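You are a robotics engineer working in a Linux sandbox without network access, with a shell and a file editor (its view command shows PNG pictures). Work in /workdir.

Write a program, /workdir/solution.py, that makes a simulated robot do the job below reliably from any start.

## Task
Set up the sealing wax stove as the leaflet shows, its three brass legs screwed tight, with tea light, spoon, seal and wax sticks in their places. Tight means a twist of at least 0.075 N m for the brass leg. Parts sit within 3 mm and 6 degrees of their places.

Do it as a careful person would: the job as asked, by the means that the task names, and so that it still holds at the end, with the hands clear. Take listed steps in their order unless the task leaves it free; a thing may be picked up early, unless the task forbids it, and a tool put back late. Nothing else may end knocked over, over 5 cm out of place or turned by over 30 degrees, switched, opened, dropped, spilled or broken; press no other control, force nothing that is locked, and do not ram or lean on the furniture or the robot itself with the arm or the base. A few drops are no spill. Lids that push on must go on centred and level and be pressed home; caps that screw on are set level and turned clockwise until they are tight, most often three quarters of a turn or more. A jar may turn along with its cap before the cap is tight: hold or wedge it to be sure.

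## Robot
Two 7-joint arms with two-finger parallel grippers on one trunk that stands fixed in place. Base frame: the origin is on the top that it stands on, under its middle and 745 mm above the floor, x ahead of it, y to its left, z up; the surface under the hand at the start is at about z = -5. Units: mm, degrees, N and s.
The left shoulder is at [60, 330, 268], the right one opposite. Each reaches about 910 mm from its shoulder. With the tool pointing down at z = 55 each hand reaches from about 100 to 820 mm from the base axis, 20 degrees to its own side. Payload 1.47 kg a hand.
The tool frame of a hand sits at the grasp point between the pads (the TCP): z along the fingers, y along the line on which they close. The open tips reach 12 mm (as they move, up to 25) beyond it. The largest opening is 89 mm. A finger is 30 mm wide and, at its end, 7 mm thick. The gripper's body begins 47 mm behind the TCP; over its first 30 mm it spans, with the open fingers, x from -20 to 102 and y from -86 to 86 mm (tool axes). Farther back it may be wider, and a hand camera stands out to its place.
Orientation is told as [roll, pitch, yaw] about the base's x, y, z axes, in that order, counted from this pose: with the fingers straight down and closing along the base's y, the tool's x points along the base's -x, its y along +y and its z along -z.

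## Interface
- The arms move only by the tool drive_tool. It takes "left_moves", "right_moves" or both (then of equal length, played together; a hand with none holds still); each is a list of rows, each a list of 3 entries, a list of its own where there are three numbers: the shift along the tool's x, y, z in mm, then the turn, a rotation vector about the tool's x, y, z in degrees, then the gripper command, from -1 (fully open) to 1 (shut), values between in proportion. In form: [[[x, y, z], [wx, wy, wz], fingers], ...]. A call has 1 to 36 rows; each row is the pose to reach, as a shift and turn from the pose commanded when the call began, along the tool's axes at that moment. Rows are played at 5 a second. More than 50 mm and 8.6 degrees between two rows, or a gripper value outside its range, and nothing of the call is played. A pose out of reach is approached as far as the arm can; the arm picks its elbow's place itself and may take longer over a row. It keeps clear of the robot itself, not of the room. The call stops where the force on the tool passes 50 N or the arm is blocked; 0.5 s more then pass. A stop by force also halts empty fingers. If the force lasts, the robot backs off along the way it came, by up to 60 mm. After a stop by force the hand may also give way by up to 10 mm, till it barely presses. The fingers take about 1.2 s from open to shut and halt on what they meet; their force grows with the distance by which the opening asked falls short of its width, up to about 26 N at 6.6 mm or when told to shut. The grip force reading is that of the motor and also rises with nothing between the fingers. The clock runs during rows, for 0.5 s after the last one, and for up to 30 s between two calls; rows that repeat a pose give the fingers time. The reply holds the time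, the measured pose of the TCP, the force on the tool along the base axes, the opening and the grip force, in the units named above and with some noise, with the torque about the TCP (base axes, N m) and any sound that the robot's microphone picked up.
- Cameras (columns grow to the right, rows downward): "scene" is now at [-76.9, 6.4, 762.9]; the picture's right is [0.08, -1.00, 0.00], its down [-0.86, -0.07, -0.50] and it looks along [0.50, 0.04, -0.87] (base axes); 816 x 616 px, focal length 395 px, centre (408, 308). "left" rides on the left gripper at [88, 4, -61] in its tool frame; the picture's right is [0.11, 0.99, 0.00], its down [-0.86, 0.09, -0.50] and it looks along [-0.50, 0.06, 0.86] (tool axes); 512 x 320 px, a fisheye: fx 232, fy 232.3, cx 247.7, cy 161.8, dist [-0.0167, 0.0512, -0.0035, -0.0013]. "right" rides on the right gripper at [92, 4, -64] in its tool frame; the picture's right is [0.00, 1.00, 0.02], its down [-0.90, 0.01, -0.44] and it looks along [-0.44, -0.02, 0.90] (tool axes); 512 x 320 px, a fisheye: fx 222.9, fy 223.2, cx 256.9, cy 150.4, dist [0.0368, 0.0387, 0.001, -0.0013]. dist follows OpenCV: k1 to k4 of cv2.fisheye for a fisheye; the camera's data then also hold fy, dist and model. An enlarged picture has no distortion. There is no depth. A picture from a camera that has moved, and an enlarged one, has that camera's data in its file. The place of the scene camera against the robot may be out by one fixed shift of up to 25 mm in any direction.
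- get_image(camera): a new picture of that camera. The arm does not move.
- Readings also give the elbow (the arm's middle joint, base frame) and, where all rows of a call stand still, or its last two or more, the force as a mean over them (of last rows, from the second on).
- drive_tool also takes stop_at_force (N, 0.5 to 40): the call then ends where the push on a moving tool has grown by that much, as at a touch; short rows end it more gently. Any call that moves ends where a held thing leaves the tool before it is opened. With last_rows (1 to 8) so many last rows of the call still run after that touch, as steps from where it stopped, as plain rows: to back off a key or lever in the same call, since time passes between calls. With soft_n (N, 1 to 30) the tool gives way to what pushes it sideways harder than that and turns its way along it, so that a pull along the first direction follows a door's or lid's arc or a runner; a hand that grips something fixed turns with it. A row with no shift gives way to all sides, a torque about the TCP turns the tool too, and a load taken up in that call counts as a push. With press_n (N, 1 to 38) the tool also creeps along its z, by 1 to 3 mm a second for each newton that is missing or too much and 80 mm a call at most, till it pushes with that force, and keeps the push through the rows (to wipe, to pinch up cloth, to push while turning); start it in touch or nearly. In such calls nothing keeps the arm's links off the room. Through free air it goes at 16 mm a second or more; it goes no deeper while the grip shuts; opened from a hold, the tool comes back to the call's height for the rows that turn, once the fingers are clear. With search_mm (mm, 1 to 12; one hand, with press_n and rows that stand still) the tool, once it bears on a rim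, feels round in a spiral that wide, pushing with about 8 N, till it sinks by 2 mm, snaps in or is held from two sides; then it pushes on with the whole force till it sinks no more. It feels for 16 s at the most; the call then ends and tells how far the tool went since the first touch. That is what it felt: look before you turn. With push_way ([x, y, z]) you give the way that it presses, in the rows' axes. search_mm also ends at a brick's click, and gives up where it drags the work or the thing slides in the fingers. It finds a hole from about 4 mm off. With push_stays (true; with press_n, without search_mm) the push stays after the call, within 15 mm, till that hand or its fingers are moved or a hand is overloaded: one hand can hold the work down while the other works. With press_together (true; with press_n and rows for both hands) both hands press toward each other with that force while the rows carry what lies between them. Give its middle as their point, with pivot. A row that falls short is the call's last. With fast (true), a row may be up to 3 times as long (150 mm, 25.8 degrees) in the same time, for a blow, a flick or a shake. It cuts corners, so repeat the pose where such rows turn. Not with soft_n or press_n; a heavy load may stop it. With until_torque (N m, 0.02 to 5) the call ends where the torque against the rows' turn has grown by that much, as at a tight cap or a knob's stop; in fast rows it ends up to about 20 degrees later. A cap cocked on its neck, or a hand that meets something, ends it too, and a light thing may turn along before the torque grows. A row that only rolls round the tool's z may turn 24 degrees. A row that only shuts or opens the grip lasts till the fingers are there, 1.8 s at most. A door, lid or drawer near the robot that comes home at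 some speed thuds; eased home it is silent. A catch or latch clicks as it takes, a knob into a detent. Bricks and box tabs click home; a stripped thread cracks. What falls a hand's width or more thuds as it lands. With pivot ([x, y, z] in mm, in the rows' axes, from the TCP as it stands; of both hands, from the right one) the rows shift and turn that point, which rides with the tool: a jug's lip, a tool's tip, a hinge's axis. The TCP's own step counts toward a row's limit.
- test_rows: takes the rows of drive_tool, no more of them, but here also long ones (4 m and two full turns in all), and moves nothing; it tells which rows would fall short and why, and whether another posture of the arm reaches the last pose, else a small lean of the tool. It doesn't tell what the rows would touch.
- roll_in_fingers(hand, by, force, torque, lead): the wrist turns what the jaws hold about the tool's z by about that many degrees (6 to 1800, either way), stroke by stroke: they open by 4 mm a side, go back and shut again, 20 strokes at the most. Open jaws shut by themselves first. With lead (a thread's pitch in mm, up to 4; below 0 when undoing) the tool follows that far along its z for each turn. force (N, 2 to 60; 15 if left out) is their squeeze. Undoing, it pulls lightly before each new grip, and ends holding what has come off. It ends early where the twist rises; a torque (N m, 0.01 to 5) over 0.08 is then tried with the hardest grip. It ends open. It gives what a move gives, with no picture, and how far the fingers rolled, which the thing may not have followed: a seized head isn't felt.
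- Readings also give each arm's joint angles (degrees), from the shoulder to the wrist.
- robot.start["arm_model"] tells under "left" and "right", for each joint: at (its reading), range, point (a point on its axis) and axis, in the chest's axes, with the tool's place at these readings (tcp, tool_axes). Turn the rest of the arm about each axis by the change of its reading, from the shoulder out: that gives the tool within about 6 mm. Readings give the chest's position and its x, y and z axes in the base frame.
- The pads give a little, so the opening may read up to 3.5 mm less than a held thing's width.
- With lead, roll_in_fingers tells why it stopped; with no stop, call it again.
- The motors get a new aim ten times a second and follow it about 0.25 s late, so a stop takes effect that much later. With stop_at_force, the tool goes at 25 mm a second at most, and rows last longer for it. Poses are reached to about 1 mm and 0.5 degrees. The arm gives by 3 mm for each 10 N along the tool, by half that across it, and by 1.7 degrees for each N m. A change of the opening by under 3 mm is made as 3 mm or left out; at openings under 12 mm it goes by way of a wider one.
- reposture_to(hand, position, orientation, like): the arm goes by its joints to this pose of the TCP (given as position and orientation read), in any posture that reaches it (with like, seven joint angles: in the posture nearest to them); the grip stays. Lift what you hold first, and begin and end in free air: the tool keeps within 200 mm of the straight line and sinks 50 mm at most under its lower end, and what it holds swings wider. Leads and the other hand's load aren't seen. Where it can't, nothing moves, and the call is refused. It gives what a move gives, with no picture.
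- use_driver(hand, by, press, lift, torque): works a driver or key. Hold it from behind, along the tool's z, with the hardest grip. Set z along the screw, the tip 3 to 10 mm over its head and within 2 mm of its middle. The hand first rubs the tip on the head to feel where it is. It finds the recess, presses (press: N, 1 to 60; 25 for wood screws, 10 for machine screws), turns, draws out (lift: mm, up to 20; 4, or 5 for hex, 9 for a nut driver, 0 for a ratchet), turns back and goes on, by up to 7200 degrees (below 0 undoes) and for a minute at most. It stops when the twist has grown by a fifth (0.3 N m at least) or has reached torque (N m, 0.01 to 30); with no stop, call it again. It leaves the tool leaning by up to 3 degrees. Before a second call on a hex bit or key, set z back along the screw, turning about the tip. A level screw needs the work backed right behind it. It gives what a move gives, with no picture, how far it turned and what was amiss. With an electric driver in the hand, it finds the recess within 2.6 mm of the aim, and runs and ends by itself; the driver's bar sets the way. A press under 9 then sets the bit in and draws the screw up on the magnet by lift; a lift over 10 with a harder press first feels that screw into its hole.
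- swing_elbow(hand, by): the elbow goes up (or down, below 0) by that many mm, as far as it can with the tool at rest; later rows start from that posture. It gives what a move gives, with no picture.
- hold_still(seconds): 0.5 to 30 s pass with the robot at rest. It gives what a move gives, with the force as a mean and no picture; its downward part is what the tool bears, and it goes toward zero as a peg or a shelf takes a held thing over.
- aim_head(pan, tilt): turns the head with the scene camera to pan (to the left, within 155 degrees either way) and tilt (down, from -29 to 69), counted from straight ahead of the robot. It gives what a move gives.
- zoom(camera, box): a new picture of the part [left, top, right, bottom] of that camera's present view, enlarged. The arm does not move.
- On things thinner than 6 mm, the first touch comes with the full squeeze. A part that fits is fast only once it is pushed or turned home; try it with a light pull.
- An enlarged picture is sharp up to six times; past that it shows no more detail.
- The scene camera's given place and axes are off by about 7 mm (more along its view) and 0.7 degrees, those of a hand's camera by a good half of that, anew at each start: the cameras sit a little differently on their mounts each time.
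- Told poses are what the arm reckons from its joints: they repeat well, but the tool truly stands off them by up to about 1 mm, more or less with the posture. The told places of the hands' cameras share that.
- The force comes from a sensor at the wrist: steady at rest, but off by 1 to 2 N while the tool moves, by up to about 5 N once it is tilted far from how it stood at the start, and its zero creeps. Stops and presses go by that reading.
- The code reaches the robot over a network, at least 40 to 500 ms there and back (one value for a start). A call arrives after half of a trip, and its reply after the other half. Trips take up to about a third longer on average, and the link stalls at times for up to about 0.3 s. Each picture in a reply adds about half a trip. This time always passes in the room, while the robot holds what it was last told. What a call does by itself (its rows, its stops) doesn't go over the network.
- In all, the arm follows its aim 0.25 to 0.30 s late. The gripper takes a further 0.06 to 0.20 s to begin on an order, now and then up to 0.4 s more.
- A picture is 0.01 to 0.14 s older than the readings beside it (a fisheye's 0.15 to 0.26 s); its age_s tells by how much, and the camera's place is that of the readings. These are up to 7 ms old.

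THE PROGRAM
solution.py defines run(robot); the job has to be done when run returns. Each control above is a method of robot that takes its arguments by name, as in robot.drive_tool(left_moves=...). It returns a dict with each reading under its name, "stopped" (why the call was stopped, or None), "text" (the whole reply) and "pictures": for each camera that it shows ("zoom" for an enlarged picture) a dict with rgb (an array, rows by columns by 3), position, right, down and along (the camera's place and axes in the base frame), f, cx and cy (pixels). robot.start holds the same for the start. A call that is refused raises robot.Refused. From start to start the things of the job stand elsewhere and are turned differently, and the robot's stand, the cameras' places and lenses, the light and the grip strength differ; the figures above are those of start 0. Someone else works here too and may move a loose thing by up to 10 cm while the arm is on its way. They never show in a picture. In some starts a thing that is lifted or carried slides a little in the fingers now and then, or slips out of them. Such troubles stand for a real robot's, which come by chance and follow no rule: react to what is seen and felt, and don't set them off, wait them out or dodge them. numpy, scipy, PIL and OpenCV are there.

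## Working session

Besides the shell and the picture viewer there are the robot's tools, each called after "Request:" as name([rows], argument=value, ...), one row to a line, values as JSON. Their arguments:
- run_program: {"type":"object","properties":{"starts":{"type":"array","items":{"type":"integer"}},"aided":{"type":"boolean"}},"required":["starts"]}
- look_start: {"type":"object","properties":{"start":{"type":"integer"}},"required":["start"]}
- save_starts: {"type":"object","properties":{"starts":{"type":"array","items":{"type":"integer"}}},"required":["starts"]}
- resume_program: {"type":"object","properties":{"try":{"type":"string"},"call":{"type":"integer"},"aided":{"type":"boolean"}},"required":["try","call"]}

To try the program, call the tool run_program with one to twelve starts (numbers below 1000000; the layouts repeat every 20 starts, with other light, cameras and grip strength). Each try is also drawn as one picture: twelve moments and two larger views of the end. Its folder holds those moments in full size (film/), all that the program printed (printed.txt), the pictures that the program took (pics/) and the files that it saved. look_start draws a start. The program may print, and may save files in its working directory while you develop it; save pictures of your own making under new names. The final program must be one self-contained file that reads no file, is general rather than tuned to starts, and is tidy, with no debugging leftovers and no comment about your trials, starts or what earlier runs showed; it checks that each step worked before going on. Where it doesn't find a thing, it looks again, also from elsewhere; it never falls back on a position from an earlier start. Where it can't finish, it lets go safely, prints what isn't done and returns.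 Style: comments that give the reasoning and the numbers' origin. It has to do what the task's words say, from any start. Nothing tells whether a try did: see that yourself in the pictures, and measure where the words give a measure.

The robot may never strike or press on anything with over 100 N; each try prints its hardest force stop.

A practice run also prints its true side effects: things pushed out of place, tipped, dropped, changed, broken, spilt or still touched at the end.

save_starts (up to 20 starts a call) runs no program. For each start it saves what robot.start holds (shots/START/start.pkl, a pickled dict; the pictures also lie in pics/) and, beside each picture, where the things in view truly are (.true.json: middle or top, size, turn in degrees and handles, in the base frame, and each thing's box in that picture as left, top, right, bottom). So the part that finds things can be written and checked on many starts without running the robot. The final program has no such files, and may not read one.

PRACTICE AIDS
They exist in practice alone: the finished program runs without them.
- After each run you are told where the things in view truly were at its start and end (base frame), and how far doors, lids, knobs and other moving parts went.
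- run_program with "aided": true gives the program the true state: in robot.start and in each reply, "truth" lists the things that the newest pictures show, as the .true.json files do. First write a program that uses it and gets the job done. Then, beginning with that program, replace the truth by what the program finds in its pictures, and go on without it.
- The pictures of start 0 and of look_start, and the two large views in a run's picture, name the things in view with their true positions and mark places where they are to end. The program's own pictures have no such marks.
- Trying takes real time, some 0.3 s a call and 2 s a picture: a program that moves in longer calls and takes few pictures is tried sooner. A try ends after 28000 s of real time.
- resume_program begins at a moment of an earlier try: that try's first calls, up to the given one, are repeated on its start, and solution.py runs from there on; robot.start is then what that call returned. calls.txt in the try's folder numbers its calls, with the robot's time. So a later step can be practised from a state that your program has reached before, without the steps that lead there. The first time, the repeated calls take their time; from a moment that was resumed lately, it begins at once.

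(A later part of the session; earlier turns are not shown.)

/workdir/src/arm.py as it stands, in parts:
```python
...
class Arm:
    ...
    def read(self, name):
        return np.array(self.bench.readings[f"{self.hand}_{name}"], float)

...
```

```bash
cd /workdir; grep '^#' runs/020_start237/log.txt | grep -v "found\|true slide\|line up" | cut -c1-170 | head -130
```

```text
#35 calib [321.49  36.95  32.61] 0.93
#49 felt left 30.84
#58 felt right 30.52
#60 calib [321.47  36.96  30.68] 0.93
#69 base [ 0.   -0.04 -0.  ] 0.71
#77 [18] locate brass leg 0.75 [153.6 -76.    6.1] tilt 89.8 err [0.6 0.  0.1] tt 90
#77 pick brass leg right [153.23 -74.27  30.27] [  0.   -27.78 -76.36] open 29.93 q [ 74.75  -3.25   5.32 141.24 -11.29  68.12 -17.  ]
#83 [19] near brass leg 0.57 [153.3 -74.    6.1] tilt 89.8 err [0.3 2.  0.1] tt 90
#88 put brass leg False [325.85 183.58  37.18] [ -0.  62. -40.] open 29.93 q [  43.83   40.05   -1.44   97.8    66.27   74.79 -136.5 ]
#96 [20] held brass leg 0.62 [306.6 199.6  45.6] tilt 0.2 err [ 0.6 -0.4  0.6] tt 0
#96 grip change [0.51 0.13 0.17] [-0.01 -0.15 -0.14] kept 0.62 slid 0.60 own 1.02
#99 short of mat -0.24
#103 base [ 0.01 -0.04 -0.  ] 0.69
#112 [21] locate brass leg 0.74 [307.5 198.9  35.3] tilt 0.1 err [ 0.5 -0.1  0.3] tt 0
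#112 pick brass leg left [307.46 198.86  53.9 ] [  0.09  -0.08 -15.08] open 29.93 q [  27.97  -33.64    0.03  159.66   -0.11   53.93 -167.  ]
#119 [22] near brass leg 0.80 [307.8 199.   35.3] tilt 0.1 err [ 0.8 -0.   0.3] tt 0
#124 put brass leg True [319.22 113.96  74.32] [  -0.     -0.   -133.32] open 29.93 q [ 36.99 -21.09   2.76 148.95   1.25  52.13  85.5 ]
#138 [23] held brass leg 0.51 [319.8 114.1  75.2] tilt 0.2 err [0.8 0.1 0.2] tt 0
#138 grip change [ 0.21 -0.   -0.15] [-0.    0.17  0.  ] kept 0.51 slid 0.51 own 1.00
#141 short of seat 3.23
#157 twist [0.15 0.18 0.01 0.16 0.14 0.12 0.18] 0.12
#161 base [ 0.01 -0.03 -0.  ] 0.71
#169 [24] locate brass leg 0.79 [221.5 310.9  17.1] tilt 90.0 err [ 0.5 -0.1  0.1] tt 90
#169 pick brass leg left [223.32 311.08  41.3 ] [   0.    -28.   -173.19] open 29.93 q [  0.22 -23.54   0.65 157.98   3.96  73.38   5.5 ]
#174 [25] near brass leg 0.56 [222.7 310.9  17.1] tilt 90.0 err [ 1.7 -0.1  0.1] tt 90
#179 put brass leg False [375.11 221.72  37.17] [-0. 62. 60.] open 29.93 q [ -12.63   19.66    2.79  130.1    42.4    82.59 -156.5 ]
#187 [26] held brass leg 0.66 [362.8 200.7  45.4] tilt 0.3 err [ 0.8 -0.3  0.4] tt 0
#187 grip change [-0.24 -0.18  0.22] [0.01 0.08 0.14] kept 0.66 slid 0.67 own 1.00
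#190 short of mat -0.13
#194 base [-0.01 -0.03 -0.  ] 0.70
#203 [27] locate brass leg 0.74 [362.5 201.   35.4] tilt 0.4 err [ 0.5 -0.   0.4] tt 0
#203 pick brass leg left [362.43 201.07  53.92] [  0.17  -0.34 -72.78] open 29.93 q [ 22.7  -22.38   0.3  151.68   0.33  50.36 130.  ]
#209 [28] near brass leg 0.81 [362.9 200.3  35.4] tilt 0.4 err [ 0.9 -0.7  0.4] tt 0
#214 put brass leg True [348.78  66.04  74.31] [ -0.    -0.   151.64] open 29.93 q [ 39.05 -10.18   3.31 139.03   0.75  51.14  13.5 ]
#233 [29] held brass leg 0.45 [349.4  65.8  75.4] tilt 0.3 err [ 0.4 -0.2  0.4] tt 0
#233 grip change [ 0.6   0.01 -0.33] [0.08 0.18 0.01] kept 0.45 slid 0.46 own 1.01
#236 short of seat 3.11
#252 twist [0.1  0.12 0.14 0.14 0.13 0.18 0.12] 0.14
#256 base [-0.07 -0.09 -0.  ] 0.73
#264 [30] locate brass leg 0.66 [162.4  24.6   6. ] tilt 90.0 err [ 0.4 -0.4 -0. ] tt 90
#264 pick brass leg left [162.08  22.79  30.16] [  0.   -28.04  80.28] open 29.93 q [ 79.98   6.56  -0.77 129.38  -9.96  70.82 -15.  ]
#269 [31] near brass leg 0.58 [162.   23.7   6. ] tilt 90.0 err [ 0.  -1.3 -0. ] tt 90
#274 put brass leg False [402.96 222.55  37.17] [-0. 62. 60.] open 29.93 q [  -9.06   23.41   -0.56  124.03   43.25   84.81 -155.5 ]
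#282 [32] held brass leg 0.67 [391.1 201.4  45.2] tilt 0.2 err [ 0.1 -0.6  0.2] tt 0
#282 grip change [-0.13 -0.13  0.02] [-0.01 -0.07 -0.15] kept 0.67 slid 0.67 own 1.00
#285 short of mat 0.02
#289 base [-0.08 -0.09 -0.  ] 0.70
#298 [33] locate brass leg 0.76 [390.9 202.   35.4] tilt 0.3 err [-0.1  0.   0.4] tt 0
#298 pick brass leg left [390.8  202.06  53.92] [  0.1   -0.3  -42.54] open 29.93 q [ 20.82 -16.81   0.3  146.97   0.14  49.53 158.5 ]
#304 [34] near brass leg 0.80 [391.4 201.8  35.4] tilt 0.3 err [ 0.4 -0.2  0.4] tt 0
#309 put brass leg True [292.47  64.39  74.31] [ -0.    -0.   151.59] open 29.93 q [ 45.81 -17.82   2.93 146.18   1.14  51.62  19.5 ]
#323 [35] held brass leg 0.49 [292.7  64.5  75.2] tilt 0.2 err [0.7 0.5 0.2] tt 0
#323 grip change [ 0.48  0.1  -0.03] [0.06 0.15 0.01] kept 0.49 slid 0.49 own 0.98
#326 short of seat 3.02
#342 twist [0.16 0.18 0.14 0.14 0.12 0.14 0.15] 0.14
#346 base [-0.02 -0.15 -0.  ] 0.66
#355 [36] locate tea light 0.80 [322.7 263.4  17.9] tilt 0.7 err [0.7 0.4 0.9] tt 0
#355 pick tea light left [331.71 265.66  44.03] [   0.03   -0.66 -165.88] open 51.29 q [ 14.14 -29.54  -1.14 162.02  -0.32  48.07  27.5 ]
#361 [37] near tea light 0.78 [322.9 263.5  17.9] tilt 0.7 err [0.9 0.5 0.9] tt 0
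#366 put tea light True [328.19  77.07  56.95] [ -0.   -0.  151.5] open 51.29 q [ 29.67 -13.97  13.44 144.14   4.23  49.53  11.5 ]
#380 [38] held tea light 0.45 [319.9  81.7  48.3] tilt 0.2 err [-0.1 -0.3  1.3] tt 1
#380 grip change [-0.28  0.17  0.12] [-0.01 -0.05  0.01] kept 0.45 slid 0.50 own 1.12
#383 short of seat 1.22
#387 base [-0.01 -0.14 -0.  ] 0.68
#393 [39] seated tea light 0.53 [320.4  80.8  31.4] tilt 0.7 err [ 0.4 -0.2  0.4] tt 0
#393 seated? [ 0.1  -0.59  0.74] 0.75
#394 base [ 0.01 -0.13 -0.  ] 0.69
#404 [40] locate stove ring 0.62 [369.1 334.8  15.3] tilt 0.4 err [ 0.1 -0.2  0.3] tt 0
#404 pick stove ring left [369.04 334.84  27.26] [  0.05  -0.41 -27.13] open 88.70 q [ -1.53 -20.7    0.57 158.97   0.52  41.34 151.5 ]
#409 [41] near stove ring 0.60 [368.7 335.1  15.3] tilt 0.4 err [-0.3  0.1  0.3] tt 0
#414 put stove ring True [320.28  81.36  89.12] [  -0.     0.  -103.5] open 88.70 q [ 40.83 -13.4    2.86 147.17   0.91  46.23 119.5 ]
#428 [42] held stove ring 0.41 [320.2  80.7  94.5] tilt 0.2 err [0.2 0.7 0.5] tt 0
#428 grip change [-1.15  0.12  0.62] [ 0.15 -0.29  0.19] kept 0.41 slid 0.45 own 1.02
#431 short of seat 0.46
#435 base [ 0.09 -0.17 -0.  ] 0.64
#443 [43] seated stove ring 0.64 [320.3  80.9  77.5] tilt 0.6 err [ 0.3 -0.1  0.5] tt 0
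#443 seated? [ 0.06 -0.49  0.37] 0.60
#444 base [ 0.07 -0.18 -0.  ] 0.64
#453 [44] locate spoon 0.70 [ 375.3 -160.9   17.8] tilt 8.3 err [0.3 0.1 0.8] tt 8
#453 pick spoon right [ 396.55 -171.52   43.38] [ -0.53 -33.27 154.28] open 14.71 q [  9.8   12.87   1.49 120.43  20.14  74.94  27.  ]
#458 [45] near spoon 0.48 [ 375.6 -161.3   17.8] tilt 8.3 err [ 0.6 -0.3  0.8] tt 8
#463 put spoon True [321.84  24.91 110.92] [  0.   -25.    91.43] open 26.21 q [ 47.34  -9.43   2.09 145.41  35.59  29.69 109.  ]
#481 [46] held spoon 0.38 [322.1  45.3 106.9] tilt 3.6 err [ 0.1  0.3 -0.1] tt 4
#481 grip change [-2.25  0.2  -3.61] [-0.22  3.78  0.32] kept 0.33 slid 0.38 own 1.62
#493 [47] held spoon 0.38 [321.7  44.6 102.2] tilt 0.1 err [ 0.7 -0.4  0.2] tt 1
#493 grip change [ 0.09 -0.04 -0.08] [-0.02 -0.02  0.15] kept 0.38 slid 0.38 own 1.01
#496 short of seat -0.59
#500 base [ 0.16 -0.17 -0.  ] 0.65
#506 [48] seated spoon 0.61 [321.1  44.5  81.3] tilt 0.6 err [ 0.1 -0.5  0.3] tt 0
#506 seated? [-0.34 -0.18 -0.84] 0.66
#507 base [ 0.11 -0.15 -0.  ] 0.67
#517 [49] locate seal 0.69 [195.6  85.3  46.7] tilt 0.1 err [-0.4  0.3  0.7] tt 0
#517 pick seal left [195.66  85.28  79.9 ] [   0.02   -0.06 -133.93] open 38.29 q [ 60.05 -35.91   0.87 157.12   0.65  58.77 106.5 ]
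#522 [50] near seal 0.73 [195.8  84.9  46.7] tilt 0.1 err [-0.2 -0.1  0.7] tt 0
#528 TROUBLE the seal slipped
#531 base [ 0.1  -0.17 -0.  ] 0.64
#547 [52] locate seal 0.76 [195.6  83.9  46.7] tilt 0.2 err [ 0.6 -0.1  0.7] tt 0
#547 pick seal left [195.51  83.94  79.9 ] [  0.03  -0.15 -27.27] open 38.29 q [  61.15  -35.72    0.07  157.01   -0.08   58.61 -146.  ]
#552 [53] near seal 0.82 [195.5  83.9  46.7] tilt 0.2 err [ 0.5 -0.1  0.7] tt 0
#557 put seal True [297.39 -36.27  93.81] [  -0.     -0.   -163.57] open 38.29 q [ 56.97  -3.78   0.08 127.68  -0.    56.1   73.5 ]
#569 [54] held seal 0.51 [297.8 -37.7  77.3] tilt 5.0 err [-0.2  0.3  0.3] tt 5
#569 grip change [-0.32  1.87 -0.39] [-5.19  0.03 -0.34] kept 0.35 slid 0.51 own 2.08
#577 [55] held seal 0.49 [297.9 -36.3  76.7] tilt 0.3 err [-0.1  0.7 -0.3] tt 0
#577 grip change [ 0.14  0.06 -0.06] [-0.06 -0.1   0.02] kept 0.49 slid 0.49 own 1.00
#580 short of seat -0.50
#584 base [ 0.15 -0.18 -0.  ] 0.65
#593 [56] seated seal 0.63 [297.6 -37.   60.5] tilt 0.7 err [-0.4 -0.   0.5] tt 0
#593 seated? [ 0.1  -0.72 -0.06] 0.72
#594 base [ 0.12 -0.17 -0.  ] 0.66
#601 [57] locate red wax stick 0.54 [ 274.5 -232.    47.3] tilt 0.1 err [-0.5  0.   0.3] tt 0
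#601 pick red wax stick right [ 274.54 -232.03   88.3 ] [  0.08   0.04 -24.61] open 26.21 q [  24.43  -48.13    0.02  163.48    0.11   64.62 -131.  ]
#607 [58] near red wax stick 0.63 [ 274.7 -232.7   47.3] tilt 0.1 err [-0.3 -0.7  0.3] tt 0
#612 put red wax stick True [356.39 -14.34  94.79] [  -0.     -0.   -178.51] open 26.21 q [ 49.25  -5.03  -2.4  127.59  -0.25  57.43  45.5 ]
#620 TROUBLE the right hand's way down is blocked
#621 gone blue wax stick
#635 put red wax stick False [453.36 -24.13  88.29] [  0.  -0. 170.] open 29.60 q [ 39.8   11.01  -2.02 118.04   0.49  50.95  47.5 ]
#644 put red wax stick False [453.36 -24.13  88.29] [  0.  -0. 170.] open 29.60 q [ 39.8   11.01  -2.02 118.04   0.49  50.95  47.5 ]
#652 put red wax stick False [451.42  40.84  88.29] [   0.   -0. -170.] open 29.60 q [ 41.56  18.16   2.07 108.1   -0.8   53.75  34.  ]
#660 put red wax stick False [449.48 105.82  88.29] [   0.   -0. -170.] open 29.60 q [47.48 26.42  0.87 95.79 -0.46 57.78 38.5 ]
#675 base [25.11 31.4  -0.  ] 0.44
#700 [61] locate blue wax stick 0.55 [ 300.1 -162.4   47.5] tilt 10.3 err [ 0.1 -0.4  0.5] tt 10
#700 pick blue wax stick right [ 292.75 -162.83   87.8 ] [  -0.13   10.31 -177.09] open 26.21 q [ 39.94 -44.31   0.66 163.67  -7.19  52.57  41.5 ]
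#705 [62] near blue wax stick 0.66 [ 300.5 -162.1   47.5] tilt 10.3 err [ 0.5 -0.1  0.5] tt 10
#710 put blue wax stick True [384.97 -13.06  94.79] [  -0.     -0.   -176.56] open 26.21 q [ 53.34  -1.15  -9.01 123.27  -0.22  57.86  41.  ]
#724 [63] held blue wax stick 0.57 [384.7 -13.   78.1] tilt 0.1 err [-0.3 -0.   0.1] tt 0
#724 grip change [-0.25  0.16  0.11] [-0.25  0.07  0.47] kept 0.57 slid 0.60 own 1.09
#727 short of seat 0.21
#731 base [24.96 31.33 -0.  ] 0.58
#737 [64] seated blue wax stick 0.75 [384.9 -12.8  53.5] tilt 0.1 err [-0.1 -0.8 -0.5] tt 0
#737 seated? [ 0.1   0.31 -0.29] 0.16
```

View /workdir/runs/020_start237/film.png

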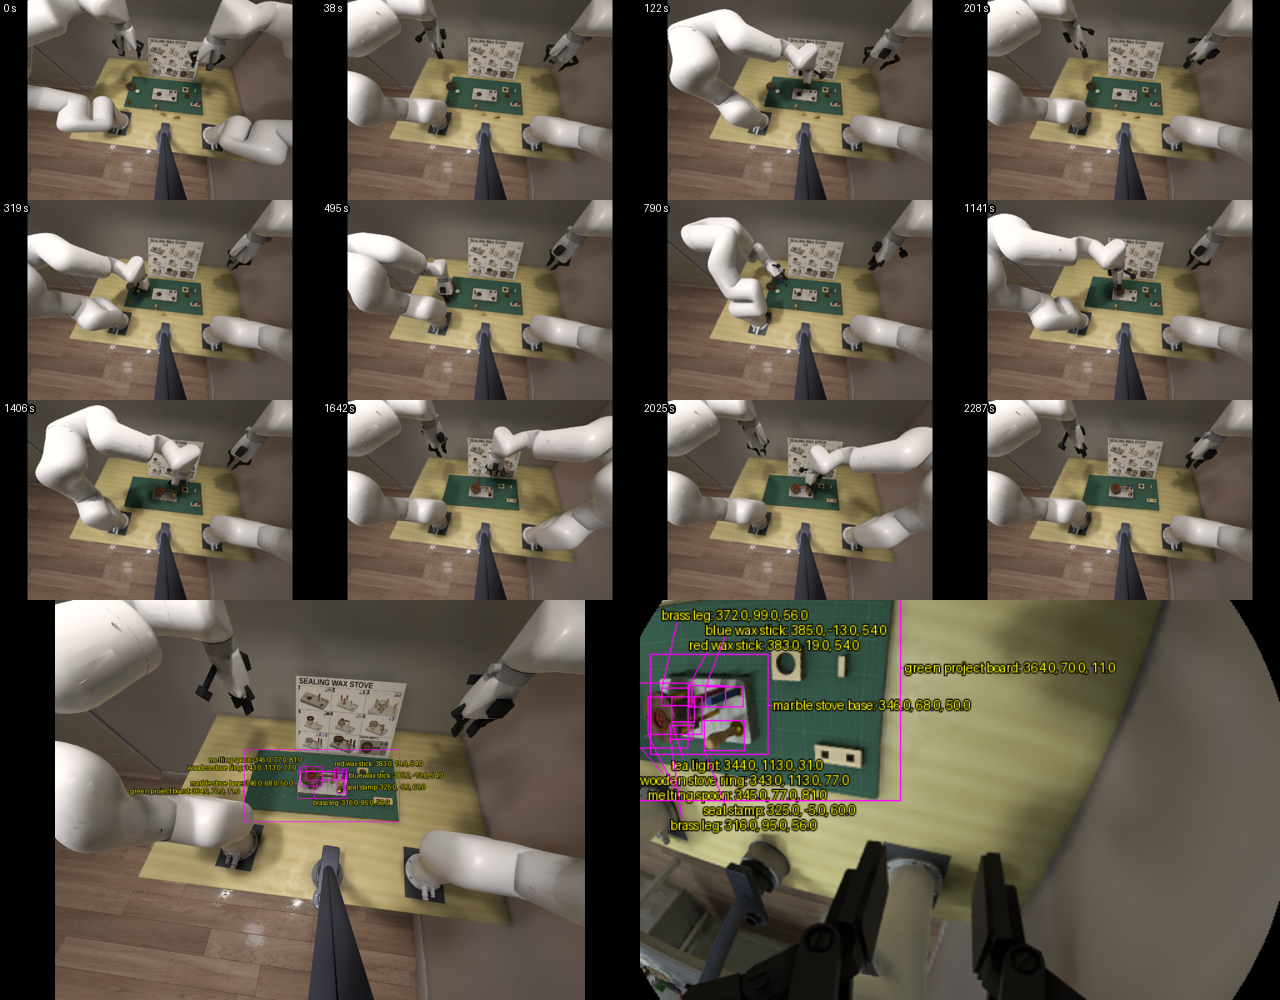

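```bash
cd /workdir && awk '{n=$1; sub("#","",n)} n+0>=606 && n+0<=678' runs/020_start237/log.txt | cut -c1-200 | head -80; grep '^#' runs/020_start237/log.txt | awk '{n=$1; sub("#","",n)} n+0>737' | grep -v "true slide\|line up\|grip change" | cut -c1-140 | head -70
```

```text
#607 [58] near red wax stick 0.63 [ 274.7 -232.7   47.3] tilt 0.1 err [-0.3 -0.7  0.3] tt 0
    608 drive r 1447.4 [274.7, -232.6, 114.7] [0.1, 0.0, -24.5] F [-0.3, -0.6, 0.0] [0.06, -0.05, 0.0] w 26.0 0.0 q7 -131.2   
    609 drive r 1450.6 [274.2, -232.5, 88.2] [0.0, 0.0, -24.5] F [-0.2, -0.2, -0.4] [0.0, -0.04, 0.01] w 26.0 0.1 q7 -131.1   
    610 drive r 1452.4 [274.5, -232.1, 88.4] [0.1, -0.1, -24.4] F [0.5, 2.0, -0.3] [0.01, -0.08, 0.07] w 11.6 27.5 q7 -131.1   
    611 drive r 1454.7 [270.2, -233.1, 105.1] [-0.6, 0.4, -24.2] F [1.1, 3.4, -17.0] [-0.05, -0.02, 0.17] w 11.2 28.0 q7 -130.9   
    612 drive r 1456.7 [270.9, -233.4, 175.2] [-0.7, 0.5, -24.1] F [0.7, 2.1, -16.9] [-0.11, -0.07, 0.2] w 12.4 28.0 q7 -131.5   
#612 put red wax stick True [356.39 -14.34  94.79] [  -0.     -0.   -178.51] open 26.21 q [ 49.25  -5.03  -2.4  127.59  -0.25  57.43  45.5 ]
    613 repos r 1458.5 [363.2, -177.9, 184.3] [-0.3, 0.3, -62.5] F [0.4, 0.4, 0.1] [-0.06, 0.0, 0.0] w 14.0 27.9 q7 -90.1 dq 0  
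    614 repos r 1460.4 [383.3, -124.1, 186.6] [-0.4, 0.0, -101.2] F [-0.6, -0.3, -0.6] [0.02, -0.07, 0.0] w 14.0 28.0 q7 -45.8 dq 0  
    615 drive r 1464.2 [405.5, -69.1, 192.6] [-0.5, -0.3, -139.9] F [-0.1, -0.5, -0.3] [0.06, -0.02, 0.0] w 14.0 27.8 q7 -3.8   
    616 drive r 1467.4 [356.4, -14.5, 198.4] [0.0, -0.2, -178.3] F [-0.1, -0.4, -0.4] [0.03, -0.02, 0.01] w 14.0 27.6 q7 44.3   
    617 drive r 1471.1 [356.5, -14.6, 136.1] [0.0, -0.1, -178.3] F [-0.2, -0.2, -0.3] [0.02, -0.06, 0.0] w 13.6 28.2 q7 45.0  ['stopped in row 10 (right hand): touch'] S
    618 drive r 1472.5 [357.3, -14.2, 136.3] [0.0, -0.2, -178.3] F [0.0, -0.3, -0.6] [0.01, 0.01, 0.0] w 13.6 28.2 q7 45.0  ['stopped in row 3 (right hand): touch'] S
    619 drive r 1473.9 [356.9, -14.1, 136.3] [-0.1, 0.0, -178.3] F [0.0, 0.0, 0.0] [-0.04, -0.04, 0.0] w 13.6 28.3 q7 45.1  ['stopped in row 3 (right hand): touch'] S
    620 drive r 1475.9 [356.1, -14.6, 198.9] [-0.1, 0.0, -178.8] F [-0.3, -0.3, -0.7] [0.03, -0.06, 0.0] w 13.6 27.8 q7 44.8   
#620 TROUBLE the right hand's way down is blocked
#621 gone blue wax stick
#635 put red wax stick False [453.36 -24.13  88.29] [  0.  -0. 170.] open 29.60 q [ 39.8   11.01  -2.02 118.04   0.49  50.95  47.5 ]
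    636 drive r 1489.7 [380.1, -18.3, 184.6] [-0.4, -0.4, 178.2] F [-0.2, -0.2, -0.5] [0.01, -0.03, 0.0] w 13.6 29.1 q7 45.2   
    637 drive r 1491.5 [404.6, -21.1, 170.8] [-0.4, -0.4, 175.4] F [-0.4, -0.3, -0.5] [0.01, -0.08, 0.0] w 13.6 28.1 q7 46.2   
    638 drive r 1493.1 [428.7, -23.3, 157.4] [-0.3, -0.1, 172.5] F [-0.3, -0.2, -0.6] [-0.01, -0.05, 0.0] w 13.6 27.8 q7 47.6   
    639 repos r 1494.3 [453.7, -24.6, 143.1] [-0.3, -0.1, 169.9] F [-0.6, -0.2, -0.6] [0.0, -0.1, 0.01] w 13.6 28.2 q7 47.4 dq 1  
    640 drive r 1497.2 [454.3, -23.8, 101.7] [-0.4, 0.1, 170.0] F [-0.7, -0.2, -0.2] [0.0, -0.12, 0.0] w 13.6 27.9 q7 47.3  ['stopped in row 7 (right hand): touch'] S
    641 drive r 1498.9 [455.2, -22.9, 101.7] [-0.1, 0.0, 169.9] F [-0.8, -0.5, 0.3] [0.01, -0.07, 0.0] w 13.6 27.5 q7 47.6  ['stopped in row 3 (right hand): touch'] S
    642 drive r 1500.5 [454.9, -23.1, 101.7] [-0.4, 0.3, 169.9] F [0.4, 0.0, 3.8] [0.09, -0.13, -0.01] w 13.6 27.7 q7 47.6   
    643 drive r 1502.1 [452.6, -23.8, 143.1] [-0.1, 0.0, 169.9] F [-0.4, -0.2, -0.7] [0.0, -0.07, 0.0] w 13.6 27.7 q7 47.8   
#644 put red wax stick False [453.36 -24.13  88.29] [  0.  -0. 170.] open 29.60 q [ 39.8   11.01  -2.02 118.04   0.49  50.95  47.5 ]
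    645 repos r 1503.8 [452.7, -23.8, 143.0] [-0.1, 0.0, 169.9] F [-0.6, -0.3, -0.9] [0.02, -0.09, 0.0] w 13.6 27.6 q7 47.8 dq 2  
    646 repos r 1504.8 [452.7, -23.8, 143.0] [-0.1, 0.0, 169.9] F [-0.4, -0.2, -1.0] [0.0, -0.06, 0.0] w 13.6 27.9 q7 47.8 dq 1  
    647 repos r 1505.8 [452.7, -23.8, 143.0] [-0.1, 0.0, 169.9] F [-0.4, -0.3, -0.9] [0.03, -0.07, -0.01] w 13.6 28.0 q7 47.8 dq 1  
    648 repos r 1506.8 [452.7, -23.8, 143.0] [-0.1, 0.0, 169.9] F [-0.4, -0.1, -0.8] [-0.01, -0.07, 0.0] w 13.6 28.3 q7 47.8 dq 1  
    649 drive r 1509.7 [454.4, -23.4, 101.8] [-0.1, 0.0, 169.9] F [-0.5, -0.5, 0.0] [0.01, -0.07, 0.01] w 13.6 28.0 q7 47.7  ['stopped in row 7 (right hand): touch'] S
    650 drive r 1511.1 [454.5, -23.7, 101.7] [-0.3, 0.1, 169.9] F [-0.1, -0.1, 4.0] [0.01, -0.02, 0.01] w 13.6 27.2 q7 47.6   
    651 drive r 1512.7 [453.4, -23.9, 142.9] [-0.1, 0.0, 169.9] F [-0.4, 0.1, -0.7] [-0.04, -0.07, 0.0] w 13.6 27.7 q7 47.8   
#652 put red wax stick False [451.42  40.84  88.29] [   0.   -0. -170.] open 29.60 q [ 41.56  18.16   2.07 108.1   -0.8   53.75  34.  ]
    653 repos r 1514.6 [453.1, -7.3, 143.4] [-0.1, 0.0, 174.9] F [-0.3, -0.3, -0.8] [0.02, -0.05, 0.0] w 13.6 28.6 q7 44.5 dq 0  
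    654 repos r 1515.7 [452.6, 8.5, 143.3] [-0.2, -0.1, 179.7] F [-0.2, -0.2, -0.8] [0.0, -0.05, 0.0] w 13.6 27.8 q7 41.2 dq 1  
    655 repos r 1516.8 [452.1, 24.6, 143.8] [0.1, 0.0, -174.9] F [-0.1, -0.4, -0.3] [0.03, -0.03, 0.0] w 13.6 27.9 q7 37.8 dq 1  
    656 repos r 1517.8 [451.6, 41.2, 144.0] [0.1, 0.0, -170.0] F [-0.1, -0.3, -0.5] [0.03, -0.02, 0.0] w 13.6 27.9 q7 34.5 dq 2  
    657 drive r 1520.8 [452.5, 41.6, 101.6] [-0.1, 0.1, -170.0] F [-0.1, -0.2, 0.3] [0.04, -0.04, 0.0] w 13.6 27.8 q7 34.8  ['stopped in row 7 (right hand): touch'] S
    658 drive r 1522.2 [452.4, 41.4, 101.6] [-0.3, 0.2, -170.0] F [-0.1, -0.2, 4.1] [0.09, -0.03, 0.0] w 13.6 27.7 q7 34.7   
    659 drive r 1523.8 [451.0, 41.2, 143.4] [-0.1, 0.1, -170.0] F [-0.2, -0.3, -0.8] [0.03, -0.04, -0.01] w 13.6 27.5 q7 34.6   
#660 put red wax stick False [449.48 105.82  88.29] [   0.   -0. -170.] open 29.60 q [47.48 26.42  0.87 95.79 -0.46 57.78 38.5 ]
    661 repos r 1525.5 [450.9, 57.6, 143.2] [0.0, 0.0, -170.0] F [0.2, -0.5, -0.6] [0.06, 0.01, 0.0] w 13.6 28.0 q7 36.2 dq 2  
    662 repos r 1526.5 [449.7, 73.5, 143.4] [-0.1, 0.1, -170.0] F [0.0, -0.2, -0.5] [0.0, -0.01, 0.01] w 13.6 27.5 q7 37.5 dq 3  
    663 repos r 1527.6 [450.2, 89.3, 143.4] [-0.1, 0.1, -170.0] F [-0.1, -0.2, -0.9] [0.02, -0.03, 0.0] w 13.6 28.0 q7 38.8 dq 2  
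    664 repos r 1528.6 [449.4, 105.8, 142.6] [0.0, 0.1, -170.0] F [-0.6, -0.4, -0.6] [0.03, -0.1, 0.0] w 13.6 27.2 q7 38.7 dq 1  
    665 drive r 1531.4 [450.2, 106.1, 101.2] [-0.2, 0.2, -170.0] F [-0.2, -0.6, 4.1] [0.0, -0.02, 0.01] w 13.2 28.6 q7 38.8   
    666 drive r 1533.2 [449.0, 105.6, 143.5] [-0.1, 0.1, -170.0] F [-0.6, -0.3, -0.9] [0.02, -0.09, 0.01] w 13.2 27.6 q7 38.8   
    667 drive r 1536.6 [449.8, 105.9, 100.9] [0.0, 0.0, -170.0] F [-0.4, -0.4, 0.2] [0.0, -0.01, 0.01] w 13.2 27.2 q7 38.9  ['stopped in row 13 (right hand): touch'] S
    668 drive r 1538.0 [449.4, 105.8, 100.6] [0.0, 0.1, -170.0] F [-0.2, -0.1, 0.0] [0.0, -0.07, 0.0] w 13.2 27.8 q7 39.0  ['stopped in row 3 (right hand): touch'] S
    669 drive r 1539.5 [449.6, 105.8, 100.2] [-0.2, 0.3, -170.0] F [-0.2, -0.3, 0.2] [0.01, -0.1, 0.01] w 13.2 27.8 q7 39.1  ['stopped in row 3 (right hand): touch'] S
    670 drive r 1540.9 [449.6, 105.9, 100.1] [-0.2, 0.3, -170.0] F [-0.5, -0.3, -0.1] [0.03, -0.07, 0.01] w 21.6 0.0 q7 39.1   
    671 drive r 1542.5 [449.9, 105.7, 143.3] [0.2, -0.1, -170.1] F [-0.5, -0.4, -0.6] [0.04, -0.09, 0.01] w 21.6 0.1 q7 39.1   
    672 drive r 1546.3 [498.2, -134.3, 262.8] [0.7, 0.2, 165.4] F [-0.5, -0.3, -0.6] [0.01, -0.09, 0.0] w 21.6 0.1 q7 39.1   
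    673 repos r 1548.7 [411.5, -329.1, 326.1] [-0.1, 0.0, 140.9] F [0.0, -0.4, -0.4] [0.05, -0.01, 0.0] w 21.6 0.1 q7 39.0 dq 0  
#675 base [25.11 31.4  -0.  ] 0.44
#738 base [24.96 31.33 -0.  ] 0.58
#749 [65] locate red wax stick 0.84 [472.2 104.4  15.5] tilt 89.8 err [ 0.2 -0.6  0.5] tt 90
#749 pick red wax stick right [483.63 104.91  41.45] [   0.7    28.16 -178.48] open 26.21 q [ 50.77  22.1    1.24 112.57 -42.04  34.43  83.5
#756 [66] near red wax stick 0.87 [472.3 104.2  15.5] tilt 89.8 err [ 0.3 -0.8  0.5] tt 90
#761 put red wax stick False [390.92 277.89  41.3 ] [   0.   28. -100.] open 26.21 q [ 59.21  37.07   1.81  97.21  23.12  20.7  -39.5 ]
#769 [67] held red wax stick 0.67 [389.  266.5  25.4] tilt 90.0 err [ 1.  -0.5  0.4] tt 90
#772 short of mat -0.02
#776 base [24.99 31.34 -0.  ] 0.59
#785 [68] locate red wax stick 0.89 [389.3 267.6  15.6] tilt 89.8 err [0.3 0.6 0.6] tt 90
#785 pick red wax stick left [393.22 293.    38.37] [-2.66 59.76 77.74] open 26.21 q [ -30.03   16.29    1.99  131.79   43.71   81.06 -156. 
#791 [69] near red wax stick 0.68 [389.1 267.3  15.6] tilt 89.8 err [0.1 0.3 0.6] tt 90
#796 put red wax stick False [337.44 -85.49  73.12] [  -0.  -30. -160.] open 26.21 q [ 41.96  21.56   3.42 107.45  28.12  67.2   50.5 ]
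#804 [70] held red wax stick 0.66 [315.5 -93.2  57.1] tilt 0.2 err [-0.5 -0.2  0.1] tt 0
#808 short of mat -0.39
#812 base [24.97 31.33 -0.  ] 0.58
#822 [71] locate red wax stick 0.62 [316.8 -93.5  47.3] tilt 0.2 err [-0.2 -0.5  0.3] tt 0
#822 pick red wax stick right [316.75 -93.37  88.3 ] [  0.04   0.15 109.21] open 26.21 q [ 39.37 -19.97   3.23 145.31   1.19  54.73 112.5 ]
#827 [72] near red wax stick 0.88 [316.6 -93.8  47.3] tilt 0.2 err [-0.4 -0.8  0.3] tt 0
#832 put red wax stick True [382.91  18.37  94.79] [  -0.     -0.   -176.59] open 14.71 q [ 52.96   2.75  -5.87 118.74   0.33  58.53  43.5 ]
#846 [73] held red wax stick 0.55 [383.3  18.6  78.1] tilt 0.2 err [ 0.3 -0.4  0.1] tt 0
#849 short of seat 0.30
#853 base [24.99 31.35 -0.  ] 0.57
#859 [74] seated red wax stick 0.49 [382.9  18.7  53.2] tilt 0.2 err [-0.1 -0.3 -0.8] tt 0
#859 seated? [-0.06  0.27 -0.59] 0.18
#862 base [25.01 31.35 -0.  ] 0.57
#863 [75] still spoon 0.57 [346.   76.2  82.2] tilt 0.0 err [ 1.  -0.8  1.2] tt 0
#864 [76] still seal 0.21 [324.8  -5.6  60.6] tilt 0.0 err [-33.2  -4.6  21.6] tt 84
#865 base [25.   31.35 -0.  ] 0.57
#873 [77] seated seal 0.16 [323.9  -7.   64.4] tilt 2.1 err [-34.1  -6.   25.4] tt 84
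#873 seated? [-0.94 -1.46  3.82] 2.09
#876 [78] seated seal 0.14 [324.   -6.2  63.6] tilt 3.9 err [-34.   -5.2  24.6] tt 84
#876 seated? [-0.8 -0.6  3. ] 3.94
#880 [79] seated seal 0.18 [323.7  -5.4  64.5] tilt 2.0 err [-34.3  -4.4  25.5] tt 84
#880 seated? [-1.17  0.2   3.96] 2.04
#881 [80] still red wax stick 0.00 [382.9  18.4  53.8] tilt 0.0 err [-0.1 -0.6 -0.2] tt 0
#882 base [24.94 31.35 -0.  ] 0.42
#892 [81] seated red wax stick 0.56 [382.5  18.3  53.4] tilt 0.7 err [-0.5 -0.7 -0.6] tt 0
#892 seated? [-0.42 -0.14 -0.4 ] 2.21
#893 [82] still blue wax stick 0.20 [384.9 -13.1  53.8] tilt 0.0 err [-0.1  1.9 -0.2] tt 4
#894 base [24.99 31.34 -0.  ] 0.57
#900 [83] seated blue wax stick 0.73 [385.3 -15.1  53.4] tilt 3.8 err [ 0.3 -0.1 -0.6] tt 4
#900 seated? [ 0.46 -2.01 -0.43] 3.84
#901 base [24.98 31.35 -0.  ] 0.57
#908 [84] locate seal 0.57 [358.4  -1.9  39.6] tilt 83.7 err [ 0.4 -0.9  0.6] tt 84
#914 [85] locate seal 0.60 [358.4  -1.6  39.7] tilt 83.7 err [ 0.4 -0.6  0.7] tt 84
#914 TROUBLE no hand can bring the seal to its seat
#917 base [25.01 31.38 -0.  ] 0.59
#927 [86] locate seal 0.64 [358.9  -1.4  39. ] tilt 83.7 err [ 0.9 -0.4 -0. ] tt 84
#927 TROUBLE no hand can bring the seal to its seat
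#930 base [25.01 31.39 -0.  ] 0.60
#939 [87] locate seal 0.59 [358.4  -1.4  38.8] tilt 84.3 err [ 0.4 -0.4 -0.2] tt 84
#939 pick seal left [358.44 -13.02  53.07] [-5.68  0.   98.02] open 88.43 q [ 48.15   1.5    3.31 131.62  -7.15  44.2  -25.5 ]
#946 [88] near seal 0.66 [358.   -0.8  38.8] tilt 84.3 err [ 0.   0.2 -0.2] tt 84
#951 put seal False [372.44 267.57  36.16] [  -0.   -0. -170.] open 88.43 q [ 10.34 -15.09   1.03 158.02   0.44  37.06  21.  ]
#959 [89] held seal 0.67 [361.2 266.   32.4] tilt 89.9 err [0.2 0.  0.4] tt 90
#962 short of mat 0.10
#966 base [24.94 31.34 -0.  ] 0.62
#973 [90] locate seal 0.74 [360.5 265.3  21.8] tilt 90.1 err [ 0.5  0.3 -0.2] tt 90
#973 pick seal left [356.33 288.62  41.74] [ -0.   -28.11 -79.93] open 38.29 q [-11.25 -24.88  -1.71 161.    36.04  51.35  62.5 ]
#978 [91] near seal 0.52 [360.3 265.4  21.8] tilt 90.1 err [ 0.3  0.4 -0.2] tt 90
#983 put seal False [244.94 -11.16  70.33] [  0.  62. -40.] open 38.29 q [  50.68   42.66    3.32   83.91   11.49  114.04 -167.  ]
#991 [92] held seal 0.70 [229.4   2.6  56.2] tilt 0.3 err [ 0.4 -0.4  0.2] tt 0
#994 short of mat 0.15
#998 base [24.96 31.35 -0.  ] 0.51
#1011 [93] locate seal 0.78 [229.8   1.6  46.7] tilt 0.2 err [-0.2 -0.4  0.7] tt 0
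#1011 pick seal right [230.84   6.61  78.79] [   0.17  -25.03 -102.48] open 38.29 q [ 64.06   8.51   2.68 113.53  -5.12  82.62  -9.  ]
#1019 [94] near seal 0.72 [230.1   1.7  46.7] tilt 0.2 err [ 0.1 -0.3  0.7] tt 0
#1024 put seal True [329.74  -3.97  92.68] [  -0.   -25.  -161.5] open 38.29 q [ 44.33  11.29   0.12 108.45  10.71  83.12  22.5 ]
#1038 [95] held seal 0.55 [324.4  -5.1  76.8] tilt 0.3 err [-0.6 -0.1  0.8] tt 1
#1043 short of seat 0.21
```

```bash
cd /workdir; cat > x10.py <<'E'
import re,sys,glob,numpy as np
from collections import defaultdict
W=defaultdict(list)
for f in sorted(sum([glob.glob('runs/%s_start*/log.txt'%r) for r in sys.argv[1:]],[])):
    cur=None; s=1; big=[]; lastw=88; n0=0
    L=open(f).read().split('\n')
    for i,l in enumerate(L):
        if l.startswith('#'):
            if ' calib ' in l: s=float(l.split()[-1])
            m=re.match(r'#\d+ pick (.*?) (left|right)',l)
            if m: cur=m[1]
            continue
        m=re.match(r'\s+(\d+) (\w+) (\w) \S+ (\[.*?\]) (\[.*?\]) F (\[.*?\]) (\[.*?\]) w (\S+) (\S+)',l)
        if not m: continue
        F=np.array(eval(m[6])); T=eval(m[7]); w=float(m[8]); g=float(m[9])
        if np.linalg.norm(F)>7: big.append('%s:%s'%(m[1],F.round().astype(int).tolist()))
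        if cur and g>15:
            W[cur.replace('red ','').replace('blue ','')].append((round(w/s,1),round(T[2]-lastT[2],2),round(float(np.linalg.norm(F-lastF)),1))); cur=None
        lastT=T; lastF=F
    if big: print(f[5:17],' '.join(big)[:200])
for k,v in W.items(): print(k,sorted(v) if 'stick' in k else (np.min(v,0),np.median(v,0),np.max(v,0)))
E
python x10.py 019 020 | cut -c1-1500; grep '^#' runs/020_start234/log.txt | grep -B4 -A6 "slipped" | cut -c1-170 | head -20;  grep '^#' runs/020_start224/log.txt | grep -B6 -A8 "spoon slipped" | cut -c1-170 | head -20
```

```text
019_start126 616:[1, 6, 7]
020_start237 611:[1, 3, -17] 612:[1, 2, -17]
brass leg (array([14.5 , -0.04,  0.  ]), array([14.9,  0. ,  0.2]), array([15.3 ,  0.03,  3.1 ]))
tea light (array([ 3.7e+01, -1.0e-02,  0.0e+00]), array([37.3,  0. ,  0.5]), array([3.76e+01, 1.00e-02, 2.70e+00]))
stove ring (array([ 8.66e+01, -2.00e-02,  1.00e-01]), array([87. ,  0. ,  0.7]), array([8.75e+01, 2.00e-02, 4.50e+00]))
spoon (array([ 1.07e+01, -1.00e-02,  1.00e-01]), array([10.9,  0. ,  0.3]), array([4.18e+01, 3.00e-02, 7.00e-01]))
seal (array([23.6 , -0.03,  0.1 ]), array([24. ,  0. ,  0.3]), array([7.78e+01, 5.00e-02, 8.00e-01]))
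wax stick [(10.7, -0.06, 0.9), (10.8, 0.0, 0.1), (10.8, 0.0, 0.2), (10.8, 0.0, 0.3), (10.8, 0.0, 0.8), (10.9, -0.01, 0.2), (10.9, 0.0, 0.2), (10.9, 0.0, 0.3), (10.9, 0.0, 0.3), (10.9, 0.0, 0.4), (10.9, 0.01, 0.2), (11.1, -0.01, 0.1), (11.1, -0.01, 0.1), (11.1, -0.01, 0.1), (11.1, -0.01, 0.2), (11.1, -0.01, 0.3), (11.1, -0.01, 0.3), (11.1, -0.01, 0.4), (11.1, 0.0, 0.1), (11.1, 0.0, 0.1), (11.1, 0.0, 0.2), (11.1, 0.0, 0.4), (11.1, 0.01, 0.1), (11.1, 0.01, 0.2), (11.2, -0.04, 0.5), (11.2, -0.02, 0.5), (11.2, -0.01, 0.1), (11.2, -0.01, 0.1), (11.2, 0.0, 0.0), (11.2, 0.0, 0.0), (11.2, 0.0, 0.1), (11.2, 0.0, 0.1), (11.2, 0.0, 0.2), (11.2, 0.0, 0.2), (11.2, 0.0, 0.2), (11.2, 0.0, 0.2), (11.2, 0.0, 0.2), (11.2, 0.0, 0.2), (11.2, 0.0, 0.2), (11.2, 0.0, 0.3), (11.2, 0.0, 0.3), (11.2, 0.01, 0.1), (11.2, 0.01, 0.1), (11.3, -0.01, 0.1), (11.3, 0.0, 0.1), (11.3, 0.0, 0.1), (11.3, 0.0, 0.1), (11.3, 0.0, 0.2), (11.3, 0.01, 0.2), (11.4, 0.0, 0.1), (11.4, 0.0, 0.2), (11.4, 0.0, 0.4), (12.5, 0.06, 2.3)]
#158 base [-0.06  0.48 -0.  ] 0.74
#166 [24] locate brass leg 0.83 [148.9 189.8  17.7] tilt 89.0 err [-0.1 -0.2 -0.3] tt 90
#166 pick brass leg left [156.82 194.79  41.17] [-0.   43.97 32.03] open 30.51 q [   5.11  -22.78    3.13  164.17   28.26   77.08 -156.5 ]
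#172 [25] near brass leg 0.85 [148.7 189.1  17.7] tilt 89.0 err [-0.3 -0.9 -0.3] tt 90
#178 TROUBLE the brass leg slipped
#181 base [-0.08  0.48 -0.  ] 0.76
#188 [26] found brass leg 0.83 [ 87.4 261.3   6.7] tilt 90.0 err [-0.6 -1.7  0.7] tt 90
#196 [27] locate brass leg 0.81 [ 87.9 262.3   6.9] tilt 89.3 err [-0.1 -0.7  0.9] tt 90
#202 [28] locate brass leg 0.79 [235.9 230.2  18.1] tilt 90.2 err [-0.1  0.2  0.1] tt 90
#202 pick brass leg right [230.3  246.02  41.63] [-15.45 -13.69 -44.47] open 19.01 q [ 75.94  60.44  -2.    40.4   -2.29  99.31 -59.  ]
#214 [29] near brass leg 0.70 [235.4 231.3  18.1] tilt 90.2 err [-0.6  1.3  0.1] tt 90
#600 short of mat -0.91
#604 base [-0.82  1.6  -0.  ] 0.69
#613 [53] locate spoon 0.78 [349.2 138.3  17.2] tilt 8.5 err [ 0.2 -0.7  1.2] tt 8
#613 pick spoon left [336.65 118.35  40.55] [   2.16    8.23 -119.78] open 26.19 q [ 37.05 -14.45   5.5  151.11 -10.4   43.43 110.  ]
#618 [54] near spoon 0.75 [349.2 138.4  17.2] tilt 8.5 err [ 0.2 -0.6  1.2] tt 8
#623 put spoon True [305.28 -67.83 107.94] [ -0.     0.   -88.59] open 26.19 q [ 61.49   4.37  -3.2  124.04   0.31  51.6  149.5 ]
#628 TROUBLE the spoon slipped
#631 base [-0.84  1.61 -0.  ] 0.66
#742 TROUBLE the spoon is nowhere to be seen
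#744 base [-0.83  1.66 -0.  ] 0.66
#864 TROUBLE the spoon is nowhere to be seen
#866 base [-0.9   1.63 -0.  ] 0.66
#979 replan [ 60.6 -50.8   1.2 152.8   1.5  89.9 -20.4] [ 92.38 -63.28   0.58 166.42   1.31  94.84   2.5 ]
#979 replan [ 60.6 -50.8   1.2 152.8   1.5  89.9 -20.4] [ 92.38 -63.28   0.58 166.42   1.31  94.84   2.5 ]
#979 replan [ 60.6 -50.8   1.2 152.8   1.5  89.9 -20.4] [ 92.38 -63.28   0.58 166.42   1.31  94.84   2.5 ]
```

```bash
cd /workdir && for f in runs/019*/log.txt runs/020*/log.txt; do grep -n "slipped" $f | cut -d: -f1 | while read n; do echo "$(echo $f | cut -c15-17) $(sed -n ${n}p $f | cut -c1-45) :: $(head -$n $f | grep -v '^#' | grep 'left the\|leaves\|held thing' | tail -1 | cut -c5-75)"; done; done | cut -c1-170 | head -40; grep -v '^#' runs/020_start224/log.txt | grep -B3 -A2 -i "held" | cut -c1-230 | head -16
```

```text
121 #183 TROUBLE the brass leg slipped :: 181 drive l 465.0 [169.4, 240.7, 40.1] [-0.2, -27.3, 178.9] F [-1.0, 0.
121 #495 TROUBLE the stove ring slipped :: 494 drive l 1232.5 [466.1, 296.8, 101.5] [-0.4, 0.0, 46.9] F [-0.5, 0.4
124 #425 TROUBLE the brass leg slipped :: 424 repos l 978.0 [327.1, 57.2, 160.5] [0.2, 0.2, 112.8] F [-0.4, -0.1,
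124 #949 TROUBLE the blue wax stick slipped :: 948 drive r 1984.0 [323.3, -183.7, 192.3] [-0.1, -24.1, -173.2] F [-1.1
127 #536 TROUBLE the spoon slipped :: 534 drive l 1255.6 [429.1, 140.0, 60.7] [-1.1, 8.4, -140.0] F [0.6, -0.
127 #615 TROUBLE the seal slipped :: 614 repos r 1424.6 [298.4, -143.4, 186.1] [0.1, -0.5, -96.8] F [0.2, 0.
128 #350 TROUBLE the brass leg slipped :: 348 drive l 839.5 [193.2, 4.8, 53.6] [-0.1, -27.9, 69.9] F [-0.7, 0.7, 
128 #1632 TROUBLE the seal slipped :: 1630 drive r 3790.7 [271.9, -174.8, 62.4] [0.1, -28.8, 140.5] F [-0.6, 
136 #151 TROUBLE the brass leg slipped :: 149 drive l 334.2 [319.5, 27.9, 93.0] [0.1, 0.0, -78.8] F [0.0, 0.1, -0
136 #533 TROUBLE the stove ring slipped :: 532 repos l 1370.1 [442.6, 61.3, 115.5] [0.0, -0.3, 31.5] F [-0.6, -0.2
139 #492 TROUBLE the stove ring slipped :: 491 repos l 1110.0 [287.2, 120.2, 117.9] [-0.8, 0.5, -179.1] F [0.5, 0.
222 #440 TROUBLE the stove ring slipped :: 439 repos l 1215.5 [385.6, 179.5, 123.9] [-0.1, 0.3, -129.3] F [0.0, 0.
222 #645 TROUBLE the red wax stick slipped :: 643 drive r 1633.7 [247.8, -257.7, 118.4] [0.2, -22.6, -98.2] F [0.1, 0
224 #356 TROUBLE the brass leg slipped :: 355 repos l 979.0 [326.6, 54.8, 159.5] [-0.2, -0.1, -105.7] F [0.0, 0.5
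224 #628 TROUBLE the spoon slipped :: 627 drive l 1618.2 [307.9, -55.0, 155.1] [0.6, 0.2, -90.9] F [-0.6, 0.2
225 #180 TROUBLE the brass leg slipped :: 179 drive r 461.1 [183.8, 53.2, 105.2] [20.7, -43.1, -45.6] F [-0.6, -0
225 #524 TROUBLE the spoon slipped :: 523 drive l 1176.3 [435.7, 193.5, 122.6] [4.0, -16.5, 99.7] F [0.0, 0.5
229 #622 TROUBLE the seal slipped :: 621 drive r 1429.6 [182.9, -169.0, 122.1] [0.1, 45.1, 160.5] F [-1.0, 0
229 #803 TROUBLE the blue wax stick slipped :: 802 drive r 1735.8 [291.8, -329.7, 183.8] [-0.2, 0.1, 93.2] F [-0.7, 0.
232 #291 TROUBLE the brass leg slipped :: 290 drive r 622.9 [307.1, 210.8, 73.1] [-0.2, -30.0, 155.2] F [-0.2, 0.
234 #178 TROUBLE the brass leg slipped :: 176 drive l 514.6 [156.7, 195.5, 59.6] [-0.4, 44.0, 31.7] F [-0.6, 0.6,
237 #528 TROUBLE the seal slipped :: 526 drive l 1302.1 [195.3, 85.6, 113.7] [0.0, -0.1, -134.0] F [0.3, 0.7
    352 drive l 973.8 [376.9, 138.9, 90.0] [0.0, 0.2, -63.2] F [-0.3, 0.3, -0.5] [-0.05, -0.07, 0.0] w 13.5 24.6 q7 147.8   
    353 drive l 975.8 [376.6, 138.9, 155.7] [0.0, 0.2, -63.2] F [-0.1, 0.5, -0.7] [-0.07, -0.01, 0.0] w 13.5 24.2 q7 147.3   
    354 repos l 977.2 [351.2, 97.0, 157.3] [-0.2, -0.1, -84.7] F [-0.2, 0.2, -0.7] [-0.03, -0.02, 0.01] w 13.5 24.5 q7 132.4 dq 3  
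    355 repos l 979.0 [326.6, 54.8, 159.5] [-0.2, -0.1, -105.7] F [0.0, 0.5, 0.0] [-0.07, -0.02, 0.01] w 3.5 0.0 q7 119.3 dq 1 ['heard: thud', 'stopped (left hand): the held thing left the tool'] S
    357 repos l 984.1 [408.0, 181.1, 242.6] [0.2, 0.1, -83.2] F [-0.3, 0.3, -0.3] [-0.04, -0.05, 0.0] w 3.5 0.1 q7 119.9 dq 1  
    358 repos l 985.6 [410.3, 329.7, 325.9] [0.2, 0.0, -60.5] F [-0.2, 0.5, 0.0] [-0.07, -0.04, 0.0] w 3.5 0.0 q7 119.2 dq 1  
--
    624 repos l 1611.3 [325.5, 68.0, 132.9] [2.5, 5.3, -111.9] F [-0.4, 0.3, 0.0] [-0.05, -0.05, -0.02] w 10.0 26.8 q7 119.9 dq 2  
    625 drive l 1613.6 [318.8, 21.7, 141.7] [2.3, 2.9, -104.1] F [-0.6, 0.4, -0.2] [-0.07, -0.08, -0.02] w 10.0 26.6 q7 130.0   
    626 drive l 1616.6 [312.0, -23.0, 150.2] [1.3, 1.2, -96.2] F [-0.5, 0.4, -0.2] [-0.06, -0.06, -0.02] w 10.0 27.0 q7 140.4   
    627 drive l 1618.2 [307.9, -55.0, 155.1] [0.6, 0.2, -90.9] F [-0.6, 0.2, -0.3] [-0.03, -0.09, 0.0] w 0.0 22.1 q7 147.7  ['stopped in row 5 (left hand): the held thing left the tool'] S
    629 repos l 1622.8 [426.2, 134.8, 246.4] [1.7, 1.0, -61.5] F [-0.7, 0.1, 0.1] [-0.02, -0.11, -0.01] w 0.0 21.5 q7 147.2 dq 1  
    630 repos l 1625.0 [410.4, 328.2, 324.6] [0.0, 0.2, -32.5] F [-0.3, 0.4, 0.0] [-0.07, -0.05, 0.0] w 0.0 22.0 q7 148.1 dq 1  
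```

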